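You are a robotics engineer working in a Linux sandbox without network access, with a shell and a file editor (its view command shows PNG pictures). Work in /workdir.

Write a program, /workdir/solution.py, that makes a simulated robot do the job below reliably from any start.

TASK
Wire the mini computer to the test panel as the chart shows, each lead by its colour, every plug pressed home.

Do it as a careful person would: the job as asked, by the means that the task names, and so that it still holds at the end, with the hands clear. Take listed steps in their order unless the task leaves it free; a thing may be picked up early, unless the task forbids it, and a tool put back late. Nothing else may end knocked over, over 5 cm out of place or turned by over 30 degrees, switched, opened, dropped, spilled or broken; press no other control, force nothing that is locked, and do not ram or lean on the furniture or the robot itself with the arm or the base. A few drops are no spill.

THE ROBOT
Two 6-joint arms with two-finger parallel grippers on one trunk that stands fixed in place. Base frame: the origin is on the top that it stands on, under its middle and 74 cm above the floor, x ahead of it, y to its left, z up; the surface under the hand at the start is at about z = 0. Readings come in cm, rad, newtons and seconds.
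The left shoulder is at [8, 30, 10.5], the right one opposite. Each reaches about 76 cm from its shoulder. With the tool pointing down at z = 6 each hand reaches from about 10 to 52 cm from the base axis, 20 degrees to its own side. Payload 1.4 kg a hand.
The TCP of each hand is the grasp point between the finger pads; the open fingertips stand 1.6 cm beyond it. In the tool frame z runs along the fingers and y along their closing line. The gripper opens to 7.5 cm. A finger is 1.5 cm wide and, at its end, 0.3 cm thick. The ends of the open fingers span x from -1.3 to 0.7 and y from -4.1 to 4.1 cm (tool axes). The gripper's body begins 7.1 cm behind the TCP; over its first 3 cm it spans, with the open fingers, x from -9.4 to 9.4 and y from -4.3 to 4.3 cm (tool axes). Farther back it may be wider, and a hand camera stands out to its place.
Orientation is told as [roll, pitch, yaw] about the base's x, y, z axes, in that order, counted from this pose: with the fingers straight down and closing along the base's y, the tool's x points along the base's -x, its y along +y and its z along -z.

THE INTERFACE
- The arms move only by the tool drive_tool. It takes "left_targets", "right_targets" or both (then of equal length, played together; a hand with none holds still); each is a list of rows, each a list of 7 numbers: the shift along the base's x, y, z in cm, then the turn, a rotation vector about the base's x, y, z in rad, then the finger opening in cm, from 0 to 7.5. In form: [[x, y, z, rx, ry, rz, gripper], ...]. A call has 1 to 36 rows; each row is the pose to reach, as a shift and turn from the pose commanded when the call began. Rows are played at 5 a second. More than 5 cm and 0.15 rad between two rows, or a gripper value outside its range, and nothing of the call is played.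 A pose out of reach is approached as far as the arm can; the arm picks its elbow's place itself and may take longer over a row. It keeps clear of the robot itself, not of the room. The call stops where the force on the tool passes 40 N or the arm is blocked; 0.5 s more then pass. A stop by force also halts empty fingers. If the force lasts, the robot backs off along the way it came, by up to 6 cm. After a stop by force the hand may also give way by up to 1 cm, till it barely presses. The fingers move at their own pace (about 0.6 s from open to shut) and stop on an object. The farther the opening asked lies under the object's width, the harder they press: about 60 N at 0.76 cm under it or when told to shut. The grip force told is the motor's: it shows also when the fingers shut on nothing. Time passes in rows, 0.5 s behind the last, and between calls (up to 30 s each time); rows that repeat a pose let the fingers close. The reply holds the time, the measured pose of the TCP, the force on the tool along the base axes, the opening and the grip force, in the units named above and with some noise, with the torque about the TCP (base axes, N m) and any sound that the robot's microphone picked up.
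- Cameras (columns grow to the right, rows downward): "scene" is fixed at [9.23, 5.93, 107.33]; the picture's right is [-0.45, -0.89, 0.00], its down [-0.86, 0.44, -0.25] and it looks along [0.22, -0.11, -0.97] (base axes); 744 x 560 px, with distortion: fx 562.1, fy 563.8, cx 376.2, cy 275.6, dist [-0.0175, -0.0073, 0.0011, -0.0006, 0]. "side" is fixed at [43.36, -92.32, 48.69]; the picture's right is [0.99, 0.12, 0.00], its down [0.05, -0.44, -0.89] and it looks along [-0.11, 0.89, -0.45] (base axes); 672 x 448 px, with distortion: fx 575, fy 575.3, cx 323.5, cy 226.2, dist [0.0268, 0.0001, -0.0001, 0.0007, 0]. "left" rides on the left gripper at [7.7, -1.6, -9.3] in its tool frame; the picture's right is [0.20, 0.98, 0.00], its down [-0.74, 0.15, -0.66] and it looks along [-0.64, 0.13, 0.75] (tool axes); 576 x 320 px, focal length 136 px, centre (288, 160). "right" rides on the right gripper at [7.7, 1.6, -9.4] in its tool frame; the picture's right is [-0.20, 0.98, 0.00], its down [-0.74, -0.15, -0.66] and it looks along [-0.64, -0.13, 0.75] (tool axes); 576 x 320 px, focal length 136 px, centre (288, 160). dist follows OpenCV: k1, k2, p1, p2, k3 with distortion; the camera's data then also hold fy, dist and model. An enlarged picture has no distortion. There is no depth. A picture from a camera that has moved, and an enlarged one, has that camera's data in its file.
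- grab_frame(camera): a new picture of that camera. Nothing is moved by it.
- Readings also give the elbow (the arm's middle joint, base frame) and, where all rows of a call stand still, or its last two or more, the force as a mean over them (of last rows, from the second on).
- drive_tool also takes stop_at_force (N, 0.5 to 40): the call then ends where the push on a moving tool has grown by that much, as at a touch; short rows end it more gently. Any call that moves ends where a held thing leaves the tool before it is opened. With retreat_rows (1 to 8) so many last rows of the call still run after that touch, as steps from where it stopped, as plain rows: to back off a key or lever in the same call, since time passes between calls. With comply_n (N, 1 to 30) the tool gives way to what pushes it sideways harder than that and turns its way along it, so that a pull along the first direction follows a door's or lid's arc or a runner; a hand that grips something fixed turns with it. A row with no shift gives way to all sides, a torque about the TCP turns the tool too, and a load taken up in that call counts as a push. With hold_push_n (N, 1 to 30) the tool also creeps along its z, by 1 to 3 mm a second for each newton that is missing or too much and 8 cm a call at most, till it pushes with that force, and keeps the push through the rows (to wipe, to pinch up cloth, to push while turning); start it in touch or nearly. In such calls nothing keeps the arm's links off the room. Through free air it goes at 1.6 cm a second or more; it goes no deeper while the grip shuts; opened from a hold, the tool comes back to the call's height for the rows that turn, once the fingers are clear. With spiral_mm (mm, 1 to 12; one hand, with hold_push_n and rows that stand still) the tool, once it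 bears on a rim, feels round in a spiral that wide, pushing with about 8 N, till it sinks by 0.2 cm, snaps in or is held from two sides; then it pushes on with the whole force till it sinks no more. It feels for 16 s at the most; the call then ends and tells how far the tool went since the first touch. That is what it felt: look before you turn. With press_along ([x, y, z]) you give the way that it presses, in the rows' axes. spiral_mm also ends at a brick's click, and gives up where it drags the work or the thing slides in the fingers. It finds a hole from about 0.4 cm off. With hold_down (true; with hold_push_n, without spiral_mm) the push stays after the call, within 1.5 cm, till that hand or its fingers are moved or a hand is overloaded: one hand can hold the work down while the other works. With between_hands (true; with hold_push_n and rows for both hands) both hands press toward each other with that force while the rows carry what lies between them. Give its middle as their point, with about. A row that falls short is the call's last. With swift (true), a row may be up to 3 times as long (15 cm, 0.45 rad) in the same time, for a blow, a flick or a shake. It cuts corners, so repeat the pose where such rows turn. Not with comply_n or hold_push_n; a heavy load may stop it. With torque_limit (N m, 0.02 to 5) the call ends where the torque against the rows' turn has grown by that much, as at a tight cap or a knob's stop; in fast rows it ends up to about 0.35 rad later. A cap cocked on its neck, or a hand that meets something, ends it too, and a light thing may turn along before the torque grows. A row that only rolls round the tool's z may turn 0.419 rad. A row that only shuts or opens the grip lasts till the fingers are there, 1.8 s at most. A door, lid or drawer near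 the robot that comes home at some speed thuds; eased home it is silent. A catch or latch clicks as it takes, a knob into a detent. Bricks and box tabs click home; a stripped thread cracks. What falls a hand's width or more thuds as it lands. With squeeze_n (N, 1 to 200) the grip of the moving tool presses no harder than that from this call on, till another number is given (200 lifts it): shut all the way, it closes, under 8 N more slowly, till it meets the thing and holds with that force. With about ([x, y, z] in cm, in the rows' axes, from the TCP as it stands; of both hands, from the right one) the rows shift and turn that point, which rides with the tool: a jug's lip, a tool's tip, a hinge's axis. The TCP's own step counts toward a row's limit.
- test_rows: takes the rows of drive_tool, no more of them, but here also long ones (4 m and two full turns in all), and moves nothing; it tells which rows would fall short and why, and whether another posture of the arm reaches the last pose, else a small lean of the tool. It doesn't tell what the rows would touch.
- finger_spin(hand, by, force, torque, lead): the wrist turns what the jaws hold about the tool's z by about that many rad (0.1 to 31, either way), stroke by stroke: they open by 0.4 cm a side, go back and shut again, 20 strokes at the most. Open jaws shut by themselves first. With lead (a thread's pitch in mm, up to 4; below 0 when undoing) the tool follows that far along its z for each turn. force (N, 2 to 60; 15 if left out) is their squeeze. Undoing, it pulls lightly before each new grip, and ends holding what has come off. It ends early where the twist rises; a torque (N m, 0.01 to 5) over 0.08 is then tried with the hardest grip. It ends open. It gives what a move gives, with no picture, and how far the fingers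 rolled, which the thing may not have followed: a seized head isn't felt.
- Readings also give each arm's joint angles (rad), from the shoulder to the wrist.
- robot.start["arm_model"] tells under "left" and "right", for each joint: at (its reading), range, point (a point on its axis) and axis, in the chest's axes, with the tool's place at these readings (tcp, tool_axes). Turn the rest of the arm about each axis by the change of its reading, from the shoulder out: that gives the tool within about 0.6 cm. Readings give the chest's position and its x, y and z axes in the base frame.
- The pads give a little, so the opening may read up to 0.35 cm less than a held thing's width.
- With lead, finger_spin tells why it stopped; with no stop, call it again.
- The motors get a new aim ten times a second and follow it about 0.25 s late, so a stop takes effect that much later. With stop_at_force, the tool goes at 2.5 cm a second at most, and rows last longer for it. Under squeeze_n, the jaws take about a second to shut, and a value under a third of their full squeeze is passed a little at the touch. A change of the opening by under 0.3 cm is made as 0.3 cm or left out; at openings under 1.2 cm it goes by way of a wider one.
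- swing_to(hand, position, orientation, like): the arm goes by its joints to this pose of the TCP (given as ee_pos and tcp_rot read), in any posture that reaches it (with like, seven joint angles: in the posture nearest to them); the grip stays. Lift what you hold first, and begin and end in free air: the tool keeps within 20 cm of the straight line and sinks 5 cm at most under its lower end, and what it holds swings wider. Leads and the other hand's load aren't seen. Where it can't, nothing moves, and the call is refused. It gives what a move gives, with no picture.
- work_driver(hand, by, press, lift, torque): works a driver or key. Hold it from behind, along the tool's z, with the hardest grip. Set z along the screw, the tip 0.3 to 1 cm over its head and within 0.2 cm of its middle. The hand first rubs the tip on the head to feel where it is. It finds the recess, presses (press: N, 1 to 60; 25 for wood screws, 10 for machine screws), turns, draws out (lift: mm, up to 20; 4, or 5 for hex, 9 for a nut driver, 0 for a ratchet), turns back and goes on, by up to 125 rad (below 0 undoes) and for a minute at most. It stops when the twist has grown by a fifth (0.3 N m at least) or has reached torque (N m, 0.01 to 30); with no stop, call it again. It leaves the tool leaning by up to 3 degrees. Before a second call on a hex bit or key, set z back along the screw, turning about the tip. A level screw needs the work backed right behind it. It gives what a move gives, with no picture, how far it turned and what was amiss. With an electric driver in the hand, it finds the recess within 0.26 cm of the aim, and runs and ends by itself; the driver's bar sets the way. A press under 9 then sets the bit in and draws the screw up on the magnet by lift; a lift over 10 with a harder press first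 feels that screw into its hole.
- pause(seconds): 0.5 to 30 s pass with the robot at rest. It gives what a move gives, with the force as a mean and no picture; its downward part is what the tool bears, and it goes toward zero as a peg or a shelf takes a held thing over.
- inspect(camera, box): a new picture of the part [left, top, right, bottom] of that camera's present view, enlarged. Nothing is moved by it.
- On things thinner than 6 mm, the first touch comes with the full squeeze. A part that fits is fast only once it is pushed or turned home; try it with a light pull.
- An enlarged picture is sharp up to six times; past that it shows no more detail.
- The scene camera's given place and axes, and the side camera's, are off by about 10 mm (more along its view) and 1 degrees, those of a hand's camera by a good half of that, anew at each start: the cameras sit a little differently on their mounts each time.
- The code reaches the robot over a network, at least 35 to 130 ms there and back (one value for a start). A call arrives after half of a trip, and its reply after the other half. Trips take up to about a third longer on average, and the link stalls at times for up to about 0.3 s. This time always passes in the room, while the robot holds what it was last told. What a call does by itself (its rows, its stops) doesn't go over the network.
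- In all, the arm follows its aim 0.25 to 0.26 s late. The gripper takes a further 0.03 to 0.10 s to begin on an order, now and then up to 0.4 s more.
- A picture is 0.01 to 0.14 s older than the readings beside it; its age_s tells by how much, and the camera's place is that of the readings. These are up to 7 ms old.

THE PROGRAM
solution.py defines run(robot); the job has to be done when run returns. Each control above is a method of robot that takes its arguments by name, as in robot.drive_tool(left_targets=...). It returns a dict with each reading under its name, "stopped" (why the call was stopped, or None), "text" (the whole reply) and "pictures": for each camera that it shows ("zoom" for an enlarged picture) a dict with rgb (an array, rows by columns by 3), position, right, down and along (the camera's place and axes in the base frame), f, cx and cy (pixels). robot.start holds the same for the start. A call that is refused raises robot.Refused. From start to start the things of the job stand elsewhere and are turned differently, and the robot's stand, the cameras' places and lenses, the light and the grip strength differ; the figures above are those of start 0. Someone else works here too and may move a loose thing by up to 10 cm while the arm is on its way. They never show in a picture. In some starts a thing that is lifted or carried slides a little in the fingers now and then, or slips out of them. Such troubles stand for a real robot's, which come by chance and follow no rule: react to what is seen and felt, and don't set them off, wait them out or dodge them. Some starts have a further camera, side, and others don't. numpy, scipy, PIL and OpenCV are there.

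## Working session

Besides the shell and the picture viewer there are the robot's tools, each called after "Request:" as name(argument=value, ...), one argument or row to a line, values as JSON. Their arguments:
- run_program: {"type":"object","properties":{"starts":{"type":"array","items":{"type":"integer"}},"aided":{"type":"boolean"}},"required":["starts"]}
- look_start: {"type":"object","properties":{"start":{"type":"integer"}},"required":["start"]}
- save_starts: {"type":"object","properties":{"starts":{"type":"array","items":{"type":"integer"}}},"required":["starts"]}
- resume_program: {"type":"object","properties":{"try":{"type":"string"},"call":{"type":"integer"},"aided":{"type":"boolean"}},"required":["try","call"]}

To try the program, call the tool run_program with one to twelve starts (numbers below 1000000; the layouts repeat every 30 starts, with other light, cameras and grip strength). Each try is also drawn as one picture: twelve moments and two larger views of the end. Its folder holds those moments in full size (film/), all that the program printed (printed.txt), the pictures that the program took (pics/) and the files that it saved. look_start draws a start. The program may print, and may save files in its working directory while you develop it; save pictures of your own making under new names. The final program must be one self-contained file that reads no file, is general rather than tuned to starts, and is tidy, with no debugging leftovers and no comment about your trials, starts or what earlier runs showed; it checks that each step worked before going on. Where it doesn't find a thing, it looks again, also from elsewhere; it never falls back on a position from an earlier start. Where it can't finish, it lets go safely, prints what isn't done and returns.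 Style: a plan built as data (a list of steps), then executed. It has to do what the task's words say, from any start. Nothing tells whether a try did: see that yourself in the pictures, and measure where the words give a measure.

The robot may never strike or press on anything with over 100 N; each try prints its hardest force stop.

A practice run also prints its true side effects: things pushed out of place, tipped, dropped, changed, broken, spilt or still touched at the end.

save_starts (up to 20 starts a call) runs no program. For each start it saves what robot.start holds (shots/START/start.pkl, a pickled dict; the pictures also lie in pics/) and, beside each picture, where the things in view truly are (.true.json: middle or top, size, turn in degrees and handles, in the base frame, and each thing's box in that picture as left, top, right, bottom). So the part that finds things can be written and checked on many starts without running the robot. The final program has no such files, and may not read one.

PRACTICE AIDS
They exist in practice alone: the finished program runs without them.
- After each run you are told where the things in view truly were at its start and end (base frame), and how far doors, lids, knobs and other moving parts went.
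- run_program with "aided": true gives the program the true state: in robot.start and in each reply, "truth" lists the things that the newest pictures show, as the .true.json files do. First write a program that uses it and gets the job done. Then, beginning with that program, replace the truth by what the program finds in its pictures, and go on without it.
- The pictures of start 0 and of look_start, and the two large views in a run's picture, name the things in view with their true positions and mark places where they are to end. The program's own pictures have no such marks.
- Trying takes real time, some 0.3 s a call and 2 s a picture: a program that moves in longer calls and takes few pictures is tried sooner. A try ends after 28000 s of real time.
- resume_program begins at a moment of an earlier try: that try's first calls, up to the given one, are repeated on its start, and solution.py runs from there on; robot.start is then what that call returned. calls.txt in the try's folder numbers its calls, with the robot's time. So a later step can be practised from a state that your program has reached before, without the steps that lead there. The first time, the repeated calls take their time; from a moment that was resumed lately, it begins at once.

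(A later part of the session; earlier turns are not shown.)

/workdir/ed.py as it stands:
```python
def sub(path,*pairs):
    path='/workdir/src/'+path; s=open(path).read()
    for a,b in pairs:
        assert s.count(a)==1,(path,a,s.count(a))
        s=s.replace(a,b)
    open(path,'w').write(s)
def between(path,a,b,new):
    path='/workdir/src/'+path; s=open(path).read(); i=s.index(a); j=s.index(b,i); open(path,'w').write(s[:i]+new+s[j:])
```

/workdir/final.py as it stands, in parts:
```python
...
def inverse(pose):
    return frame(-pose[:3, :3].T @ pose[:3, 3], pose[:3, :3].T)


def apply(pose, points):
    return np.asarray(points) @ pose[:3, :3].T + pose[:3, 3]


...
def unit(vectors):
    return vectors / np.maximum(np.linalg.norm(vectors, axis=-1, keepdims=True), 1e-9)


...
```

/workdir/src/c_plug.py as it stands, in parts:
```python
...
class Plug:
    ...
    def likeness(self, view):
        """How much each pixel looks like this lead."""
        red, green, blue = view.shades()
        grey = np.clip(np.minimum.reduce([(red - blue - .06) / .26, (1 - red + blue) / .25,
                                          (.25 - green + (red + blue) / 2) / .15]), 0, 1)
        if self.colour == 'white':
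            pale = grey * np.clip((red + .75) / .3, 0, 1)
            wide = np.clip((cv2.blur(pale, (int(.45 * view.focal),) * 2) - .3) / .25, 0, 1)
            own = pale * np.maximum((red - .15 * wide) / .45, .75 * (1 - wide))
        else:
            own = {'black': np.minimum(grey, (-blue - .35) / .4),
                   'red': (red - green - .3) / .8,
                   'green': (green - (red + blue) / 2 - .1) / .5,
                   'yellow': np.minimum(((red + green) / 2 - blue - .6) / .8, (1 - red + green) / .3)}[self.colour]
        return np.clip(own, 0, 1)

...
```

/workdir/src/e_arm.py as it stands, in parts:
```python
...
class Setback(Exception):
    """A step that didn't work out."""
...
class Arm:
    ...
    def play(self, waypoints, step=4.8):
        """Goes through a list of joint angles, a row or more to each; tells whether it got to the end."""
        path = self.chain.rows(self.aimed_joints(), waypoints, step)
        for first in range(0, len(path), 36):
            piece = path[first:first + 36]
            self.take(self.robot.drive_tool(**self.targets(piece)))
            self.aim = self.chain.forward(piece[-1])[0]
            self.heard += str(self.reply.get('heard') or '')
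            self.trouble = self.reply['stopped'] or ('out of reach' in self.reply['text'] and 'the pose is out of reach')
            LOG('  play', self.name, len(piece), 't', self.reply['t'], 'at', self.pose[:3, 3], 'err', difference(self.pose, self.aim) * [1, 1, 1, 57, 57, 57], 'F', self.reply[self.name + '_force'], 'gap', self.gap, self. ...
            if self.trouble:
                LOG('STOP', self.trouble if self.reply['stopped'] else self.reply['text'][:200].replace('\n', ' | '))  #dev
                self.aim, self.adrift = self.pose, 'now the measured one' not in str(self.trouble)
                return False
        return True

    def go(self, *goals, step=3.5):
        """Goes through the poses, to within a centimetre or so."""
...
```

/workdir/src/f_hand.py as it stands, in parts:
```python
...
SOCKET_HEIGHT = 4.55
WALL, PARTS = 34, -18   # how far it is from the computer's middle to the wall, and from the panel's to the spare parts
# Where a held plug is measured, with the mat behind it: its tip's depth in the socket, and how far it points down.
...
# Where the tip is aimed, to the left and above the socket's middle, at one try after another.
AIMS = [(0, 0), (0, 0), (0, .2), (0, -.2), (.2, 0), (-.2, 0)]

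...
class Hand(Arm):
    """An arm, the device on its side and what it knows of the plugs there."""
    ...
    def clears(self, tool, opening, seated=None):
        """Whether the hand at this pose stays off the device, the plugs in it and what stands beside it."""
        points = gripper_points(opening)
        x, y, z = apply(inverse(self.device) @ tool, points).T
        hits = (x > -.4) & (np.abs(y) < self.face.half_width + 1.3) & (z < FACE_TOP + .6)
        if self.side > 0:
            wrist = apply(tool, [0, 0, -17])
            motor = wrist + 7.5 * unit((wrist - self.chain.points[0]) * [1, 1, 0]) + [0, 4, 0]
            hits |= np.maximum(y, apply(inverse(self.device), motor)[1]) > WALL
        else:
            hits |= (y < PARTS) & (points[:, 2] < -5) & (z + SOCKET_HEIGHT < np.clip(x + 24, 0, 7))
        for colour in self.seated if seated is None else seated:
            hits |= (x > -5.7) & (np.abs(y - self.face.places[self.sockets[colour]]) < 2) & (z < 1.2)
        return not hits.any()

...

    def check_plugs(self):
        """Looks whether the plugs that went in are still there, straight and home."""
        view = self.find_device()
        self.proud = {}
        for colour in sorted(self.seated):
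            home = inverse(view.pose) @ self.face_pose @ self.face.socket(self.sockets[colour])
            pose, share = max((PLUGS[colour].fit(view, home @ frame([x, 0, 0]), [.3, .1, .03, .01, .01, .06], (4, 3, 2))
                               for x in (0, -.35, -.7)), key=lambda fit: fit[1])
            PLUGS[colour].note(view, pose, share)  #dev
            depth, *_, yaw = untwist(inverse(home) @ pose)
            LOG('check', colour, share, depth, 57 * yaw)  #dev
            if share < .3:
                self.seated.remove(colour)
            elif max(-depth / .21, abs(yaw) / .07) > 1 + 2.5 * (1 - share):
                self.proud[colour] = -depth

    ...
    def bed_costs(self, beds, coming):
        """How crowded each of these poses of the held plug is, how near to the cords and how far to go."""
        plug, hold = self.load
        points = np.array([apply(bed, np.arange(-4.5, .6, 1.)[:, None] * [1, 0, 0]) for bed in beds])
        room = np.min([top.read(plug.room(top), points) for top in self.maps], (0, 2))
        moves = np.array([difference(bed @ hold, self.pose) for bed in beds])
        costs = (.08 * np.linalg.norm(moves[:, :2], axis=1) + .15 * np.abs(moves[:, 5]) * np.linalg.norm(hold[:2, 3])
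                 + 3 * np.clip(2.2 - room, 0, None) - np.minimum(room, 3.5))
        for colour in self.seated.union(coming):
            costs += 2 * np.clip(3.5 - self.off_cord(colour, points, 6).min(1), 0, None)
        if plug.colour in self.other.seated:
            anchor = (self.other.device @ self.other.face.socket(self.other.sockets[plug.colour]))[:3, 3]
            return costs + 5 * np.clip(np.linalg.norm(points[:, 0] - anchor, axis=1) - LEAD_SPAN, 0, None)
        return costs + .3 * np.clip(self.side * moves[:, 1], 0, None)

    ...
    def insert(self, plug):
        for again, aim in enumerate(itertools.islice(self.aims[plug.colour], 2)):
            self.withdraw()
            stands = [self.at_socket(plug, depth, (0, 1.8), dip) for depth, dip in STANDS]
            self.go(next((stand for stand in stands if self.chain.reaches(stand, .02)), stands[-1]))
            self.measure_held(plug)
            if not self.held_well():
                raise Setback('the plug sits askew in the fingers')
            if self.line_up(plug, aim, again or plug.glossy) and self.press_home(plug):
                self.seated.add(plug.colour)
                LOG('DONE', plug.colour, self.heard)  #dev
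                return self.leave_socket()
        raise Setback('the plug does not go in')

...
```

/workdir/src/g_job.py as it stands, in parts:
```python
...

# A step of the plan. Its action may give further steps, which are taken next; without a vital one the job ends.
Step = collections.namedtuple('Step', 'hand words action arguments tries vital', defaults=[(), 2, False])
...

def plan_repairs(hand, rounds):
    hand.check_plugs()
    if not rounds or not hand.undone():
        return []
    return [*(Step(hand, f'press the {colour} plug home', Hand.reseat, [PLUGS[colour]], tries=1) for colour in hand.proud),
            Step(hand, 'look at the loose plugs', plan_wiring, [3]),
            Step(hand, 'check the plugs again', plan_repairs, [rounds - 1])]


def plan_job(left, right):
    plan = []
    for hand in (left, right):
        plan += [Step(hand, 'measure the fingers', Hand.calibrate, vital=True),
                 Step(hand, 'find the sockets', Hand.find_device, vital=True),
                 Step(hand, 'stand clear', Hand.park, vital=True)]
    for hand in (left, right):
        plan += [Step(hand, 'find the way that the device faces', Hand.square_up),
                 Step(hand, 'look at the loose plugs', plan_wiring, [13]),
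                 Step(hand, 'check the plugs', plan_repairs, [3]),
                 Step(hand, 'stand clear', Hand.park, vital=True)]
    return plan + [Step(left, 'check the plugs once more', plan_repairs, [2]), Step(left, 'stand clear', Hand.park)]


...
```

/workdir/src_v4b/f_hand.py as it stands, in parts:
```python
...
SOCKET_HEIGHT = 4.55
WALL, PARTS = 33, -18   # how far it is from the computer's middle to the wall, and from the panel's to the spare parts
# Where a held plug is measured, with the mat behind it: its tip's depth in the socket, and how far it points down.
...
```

View /workdir/v/a.png

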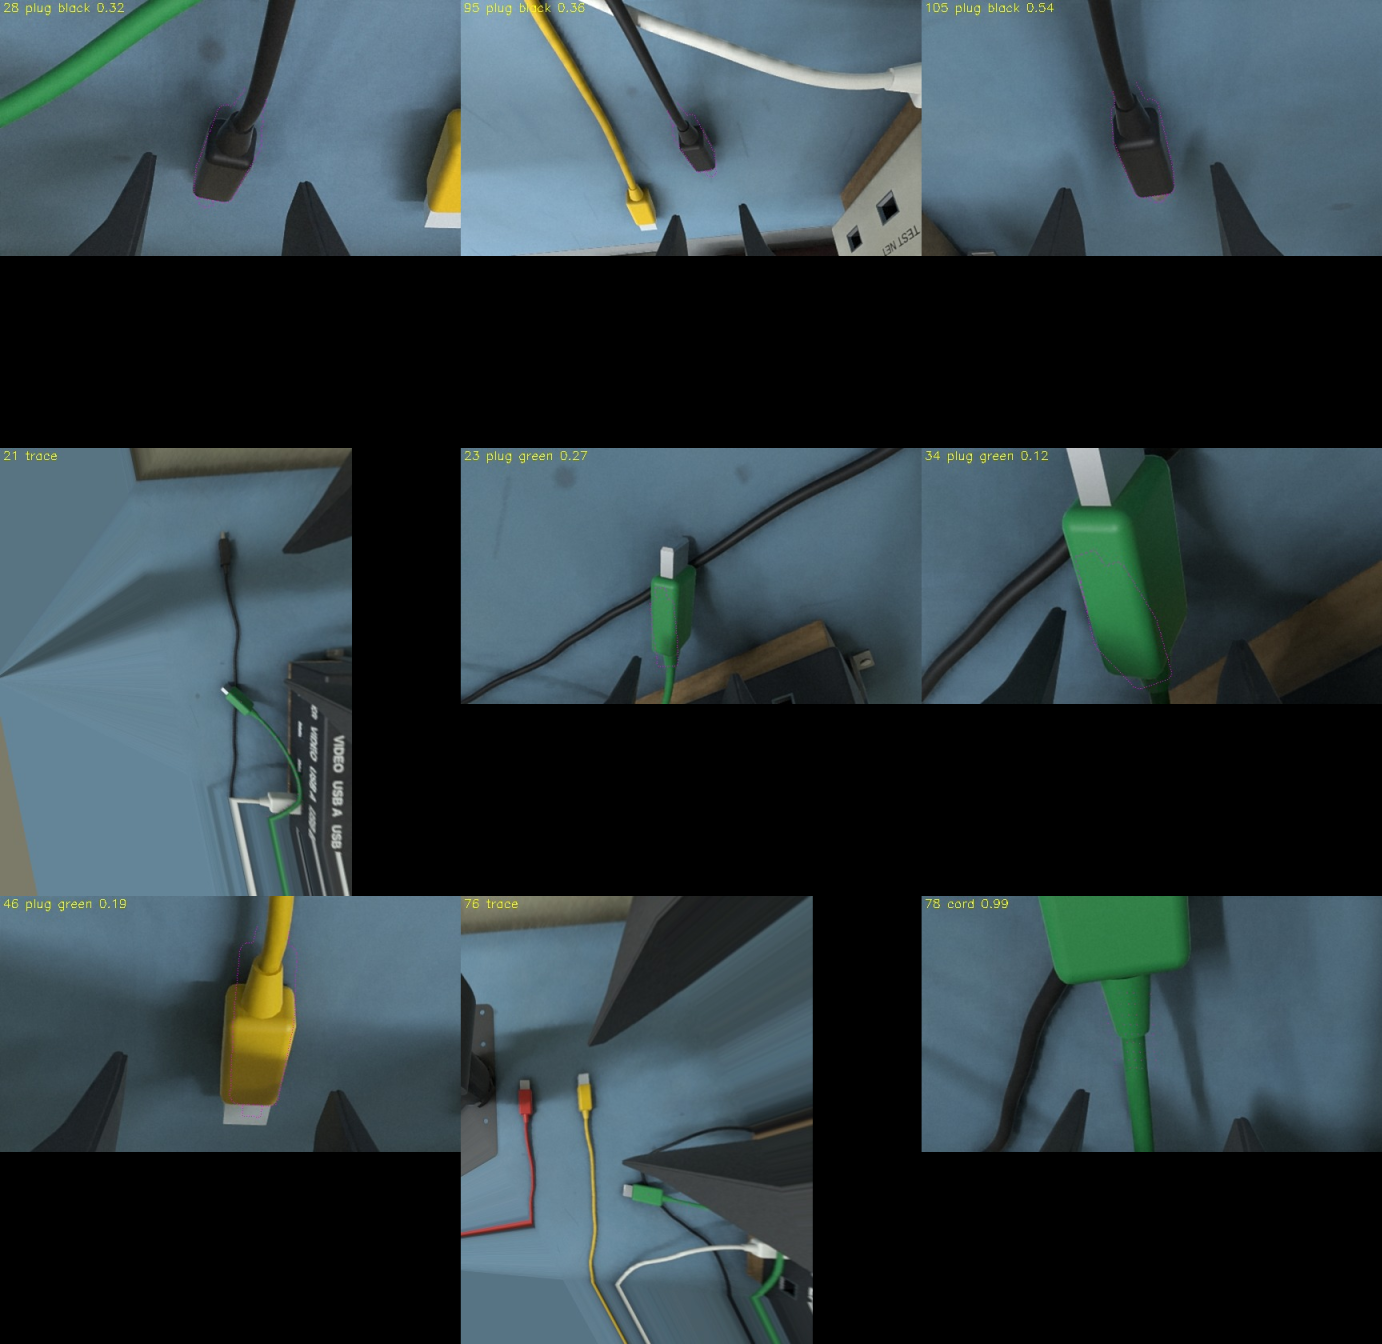

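```bash
cd /workdir; cp -r src src_v5; cat > /tmp/e.py <<'E'
from ed import *
sub('c_plug.py',("'green': (green - (red + blue) / 2 - .1) / .5,","'green': np.minimum((green - (red + blue) / 2 - .1) / .5, (green - red + .25) / .35),"))
sub('e_arm.py',("""                self.aim, self.adrift = self.pose, 'now the measured one' not in str(self.trouble)
                return False
""","""                self.aim, self.adrift = self.pose, 'now the measured one' not in self.trouble
                if 'something outside' in self.trouble:
                    raise Setback(self.trouble)
                return False
"""))
sub('f_hand.py',("WALL, PARTS = 34, -18 ","WALL, PARTS = 33, -18 "),
("""            wrist = apply(tool, [0, 0, -17])
            motor = wrist + 7.5 * unit((wrist - self.chain.points[0]) * [1, 1, 0]) + [0, 4, 0]
""","""            wrist = apply(tool, [-4.6, 0, -16.6])
            motor = wrist + 11 * unit((wrist - self.chain.points[0]) * [1, 1, 0]) + [0, 2.3, 0]
"""),
("AIMS = [(0, 0), (0, 0), (0, .2), (0, -.2), (.2, 0), (-.2, 0)]","AIMS = [(0, 0), (0, 0), (0, .2), (0, -.2), (0, 0), (0, .2), (.2, 0), (-.2, 0)]"),
("itertools.islice(self.aims[plug.colour], 2)","itertools.islice(self.aims[plug.colour], 4)"),
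('''    def check_plugs(self):
        """Looks whether the plugs that went in are still there, straight and home."""''','''    def check_plugs(self, play):
        """Looks whether the plugs that went in are still there, straight and home to within so much play."""'''),
("max(-depth / .21, abs(yaw) / .07) > 1 + 2.5 * (1 - share)","max(-depth / play, abs(yaw) / .07) > 1 + 12 * play * (1 - share)"),
("""        if plug.colour in self.other.seated:
            anchor""","""        for colour in self.seated:
            costs += self.side * (apply(inverse(self.device), points[:, 0])[:, 1] - self.face.places[self.sockets[colour]]) < 0
        if plug.colour in self.other.seated:
            anchor"""),
('"""How crowded each of these poses of the held plug is, how near to the cords and how far to go."""','"""How crowded each of these poses of the held plug is, how near to the cords or behind them, and how far to go."""'))
sub('g_job.py',("""def plan_repairs(hand, rounds):
    hand.check_plugs()
""",'''def plan_repairs(hand, rounds, play=PLAY):
    """Checks the plugs, and plans to press home those that stick out and to put back those that came out."""
    hand.check_plugs(play)
'''),
("""# A step of the plan.""","""# A plug that seems to stick out by more than PLAY is not home; from DOUBT on, it is pressed once more all the same.
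PLAY, DOUBT = .21, .1

# A step of the plan."""),
("""                 Step(hand, 'check the plugs', plan_repairs, [3]),
""","""                 Step(hand, 'check the plugs', plan_repairs, [3, PLAY if hand is left else DOUBT]),
"""),
("plan_repairs, [2]), Step(left, 'stand clear', Hand.park)]","plan_repairs, [3, DOUBT]), Step(left, 'stand clear', Hand.park)]"))
E
PYTHONPATH=. python3 /tmp/e.py; python3 build.py; python3 -c "import core"; cat t5.py
```

```text
import pickle,numpy as np,sys,time
from core import *
from reach import plugs
class R:
    def __init__(s,st): s.start=st
import glob,json
def dev(s,y):
    for f in glob.glob(f'shots/{s}/pics/*.true.json'):
        for t in json.load(open(f))['things']:
            if t['name']=='new mainboard': return t['centre'][0]+1.2,t['centre'][1]+76.9+y-15.5
    return 40.5,y
for s in range(30):
    st=pickle.load(open(f'shots/{s}/start.pkl','rb')); TH=plugs(s); out=[]
    for name,face,y in (('left',COMPUTER,15),('right',PANEL,-30)):
        H=Hand(R(st),name,face,{}); H.device=level([*dev(s,y),4.55],0); H.admits=lambda *a:True
        for c,plug in PLUGS.items():
            t=TH.get((c,name)); o=TH.get((c,'right' if name=='left' else 'left'))
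            if not t or not o: continue
            pose=level(t['centre'],np.radians(t['yaw']+90))@frame([1.2,0,0]); po=level(o['centre'],np.radians(o['yaw']+90))@frame([1.2,0,0])
            spot=pose@plug.underside
            if H.choose(spot,plug.width,[pinch(plug.width,LEAN,k) for k in (0,.15,-.15,.3,-.3,.45,-.45)]) is not None: continue
            a,b=apply(pose,[-4.2,0,0]),apply(po,[-4.2,0,0]); L=np.linalg.norm(b-a); u=np.linspace(0,1,int(L))[:,None]
            P=(2*u**3-3*u**2+1)*a+(u**3-2*u**2+u)*(-pose[:3,0])*L*.6+(-2*u**3+3*u**2)*b+(u**3-u**2)*po[:3,0]*L*.6
            spots=[spot]+[level([*P[i,:2],0],np.arctan2(*(P[i-1]-P[i+1])[1::-1])) for i in range(2,32)]
            ways = sorted((1.5 * abs(lean) + 4 * abs(skew) + 6 * abs(roll), lean, skew + flip, roll) for flip in (0, np.pi)
                      for lean in (0, .23, -.23, .46, -.46) for skew in (0, .3, -.3) for roll in (0, .18, -.18, .32, -.32))
            opts=sorted(((i>0)+.25*i+w[0]+34*abs(w[3])*(i>0),i,w) for i in range(len(spots)) for w in ways )
            for cost,i,w in opts:
                wd=CORD if i else plug.width
                if H.choose(spots[i],wd,[pinch(wd,*w[1:])]) is not None: break
            else: i=-1
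            out.append(f"{c[0]}{name[0]}({t['centre'][0]:.0f},{t['centre'][1]:.0f}) i{i} {w[1]:.1f},{w[2]:.1f},{w[3]:.1f}".replace('0.0','0').replace('0.','.'))
    print(s,np.round(dev(s,15.5)),' | '.join(out))
```

```bash
cd /workdir; time python3 t5.py | sed -E 's/ \| [bgrwy]r\(.*//' | cut -c1-170
```

```text
0 [40. 16.] rl(14,25) i1 -.5,3.1,0
1 [40. 16.] rl(17,28) i2 -.5,3.1,0
2 [40. 16.] bl(21,34) i0 0,0,.2 | rl(16,23) i0 -.5,3.1,0
3 [40. 16.] rl(15,31) i7 -.5,3.1,0
4 [36. 20.] gl(34,37) i0 0,0,0 | rl(13,26) i2 -.5,3.1,0 | yl(17,32) i0 -.5,0,.3
5 [40. 16.] rl(11,16) i0 -.2,3.1,0 | yl(21,17) i0 0,3.1,0
6 [40. 16.] bl(20,32) i0 0,0,.2 | yl(14,19) i0 -.2,3.1,0
7 [40. 16.] rl(19,31) i0 .5,3.1,-.2 | wl(39,21) i0 .5,0,-.3
8 [36. 20.] rl(17,43) i0 -.2,3.1,-.3 | yl(19,25) i0 -.5,3.1,0
9 [40. 16.] rl(11,22) i2 -.2,3.1,0 | yl(22,21) i0 0,0,0
10 [36. 20.] rl(18,37) i0 0,0,.3 | wl(32,33) i0 -.2,0,0 | yl(12,24) i1 -.5,3.1,0
11 [40. 16.] bl(15,18) i0 -.2,3.1,0 | rl(12,19) i0 -.5,3.1,0 | wl(38,20) i0 0,0,-.3
12 [40. 16.] rl(12,20) i0 -.5,3.1,0
13 [40. 16.] rl(20,32) i0 0,0,.2 | wl(38,25) i20 0,3.1,0
14 [40. 16.] rl(12,18) i0 -.5,3.1,0 | wl(38,22) i0 0,0,-.3
15 [40. 16.] rl(13,21) i0 -.5,3.1,0 | wl(37,21) i0 -.2,0,-.2
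16 [40. 16.] bl(13,20) i0 -.5,3.1,0 | rl(20,33) i0 0,0,.2 | wl(37,18) i0 0,0,-.2
17 [40. 16.] wl(37,20) i0 0,0,-.2 | yl(15,25) i0 -.5,3.1,-.2
18 [41. 20.] rl(13,30) i8 -.5,3.1,0
19 [40. 16.] rl(14,27) i4 -.5,3.1,0 | yl(21,28) i0 -.5,3.1,0
20 [40. 16.] bl(14,23) i1 -.2,3.1,0 | rl(11,14) i0 0,3.1,0 | wl(39,14) i10 0,3.1,0
21 [40. 16.] br(13,-38) i0 -.5,0,-.3
22 [41. 20.] rl(14,37) i13 -.5,3.1,0
23 [40. 16.] gl(39,33) i0 0,0,0 | rl(19,36) i0 .2,3.1,-.2 | wl(39,19) i15 0,3.1,0
24 [40. 16.] rl(17,21) i0 -.2,3.1,0
25 [40. 16.] rl(14,21) i0 -.5,3.1,0 | wl(38,23) i0 -.5,3.1,.2
26 [40. 16.] rl(18,38) i0 0,3.1,-.3 | yl(16,20) i0 -.2,3.1,0
27 [40. 16.] rl(17,23) i0 -.5,3.1,0
28 [40. 16.] bl(21,31) i0 0,0,.2 | rl(16,22) i0 -.5,3.1,0 | wl(38,19) i0 -.2,3.1,.2 | yl(23,19) i0 0,3.1,0
29 [40. 16.] gl(42,30) i0 0,0,0 | rl(13,26) i3 -.5,3.1,0 | wl(37,23) i0 0,3.1,.2
real	0m4.493s
user	0m4.603s
sys	0m0.095s
```

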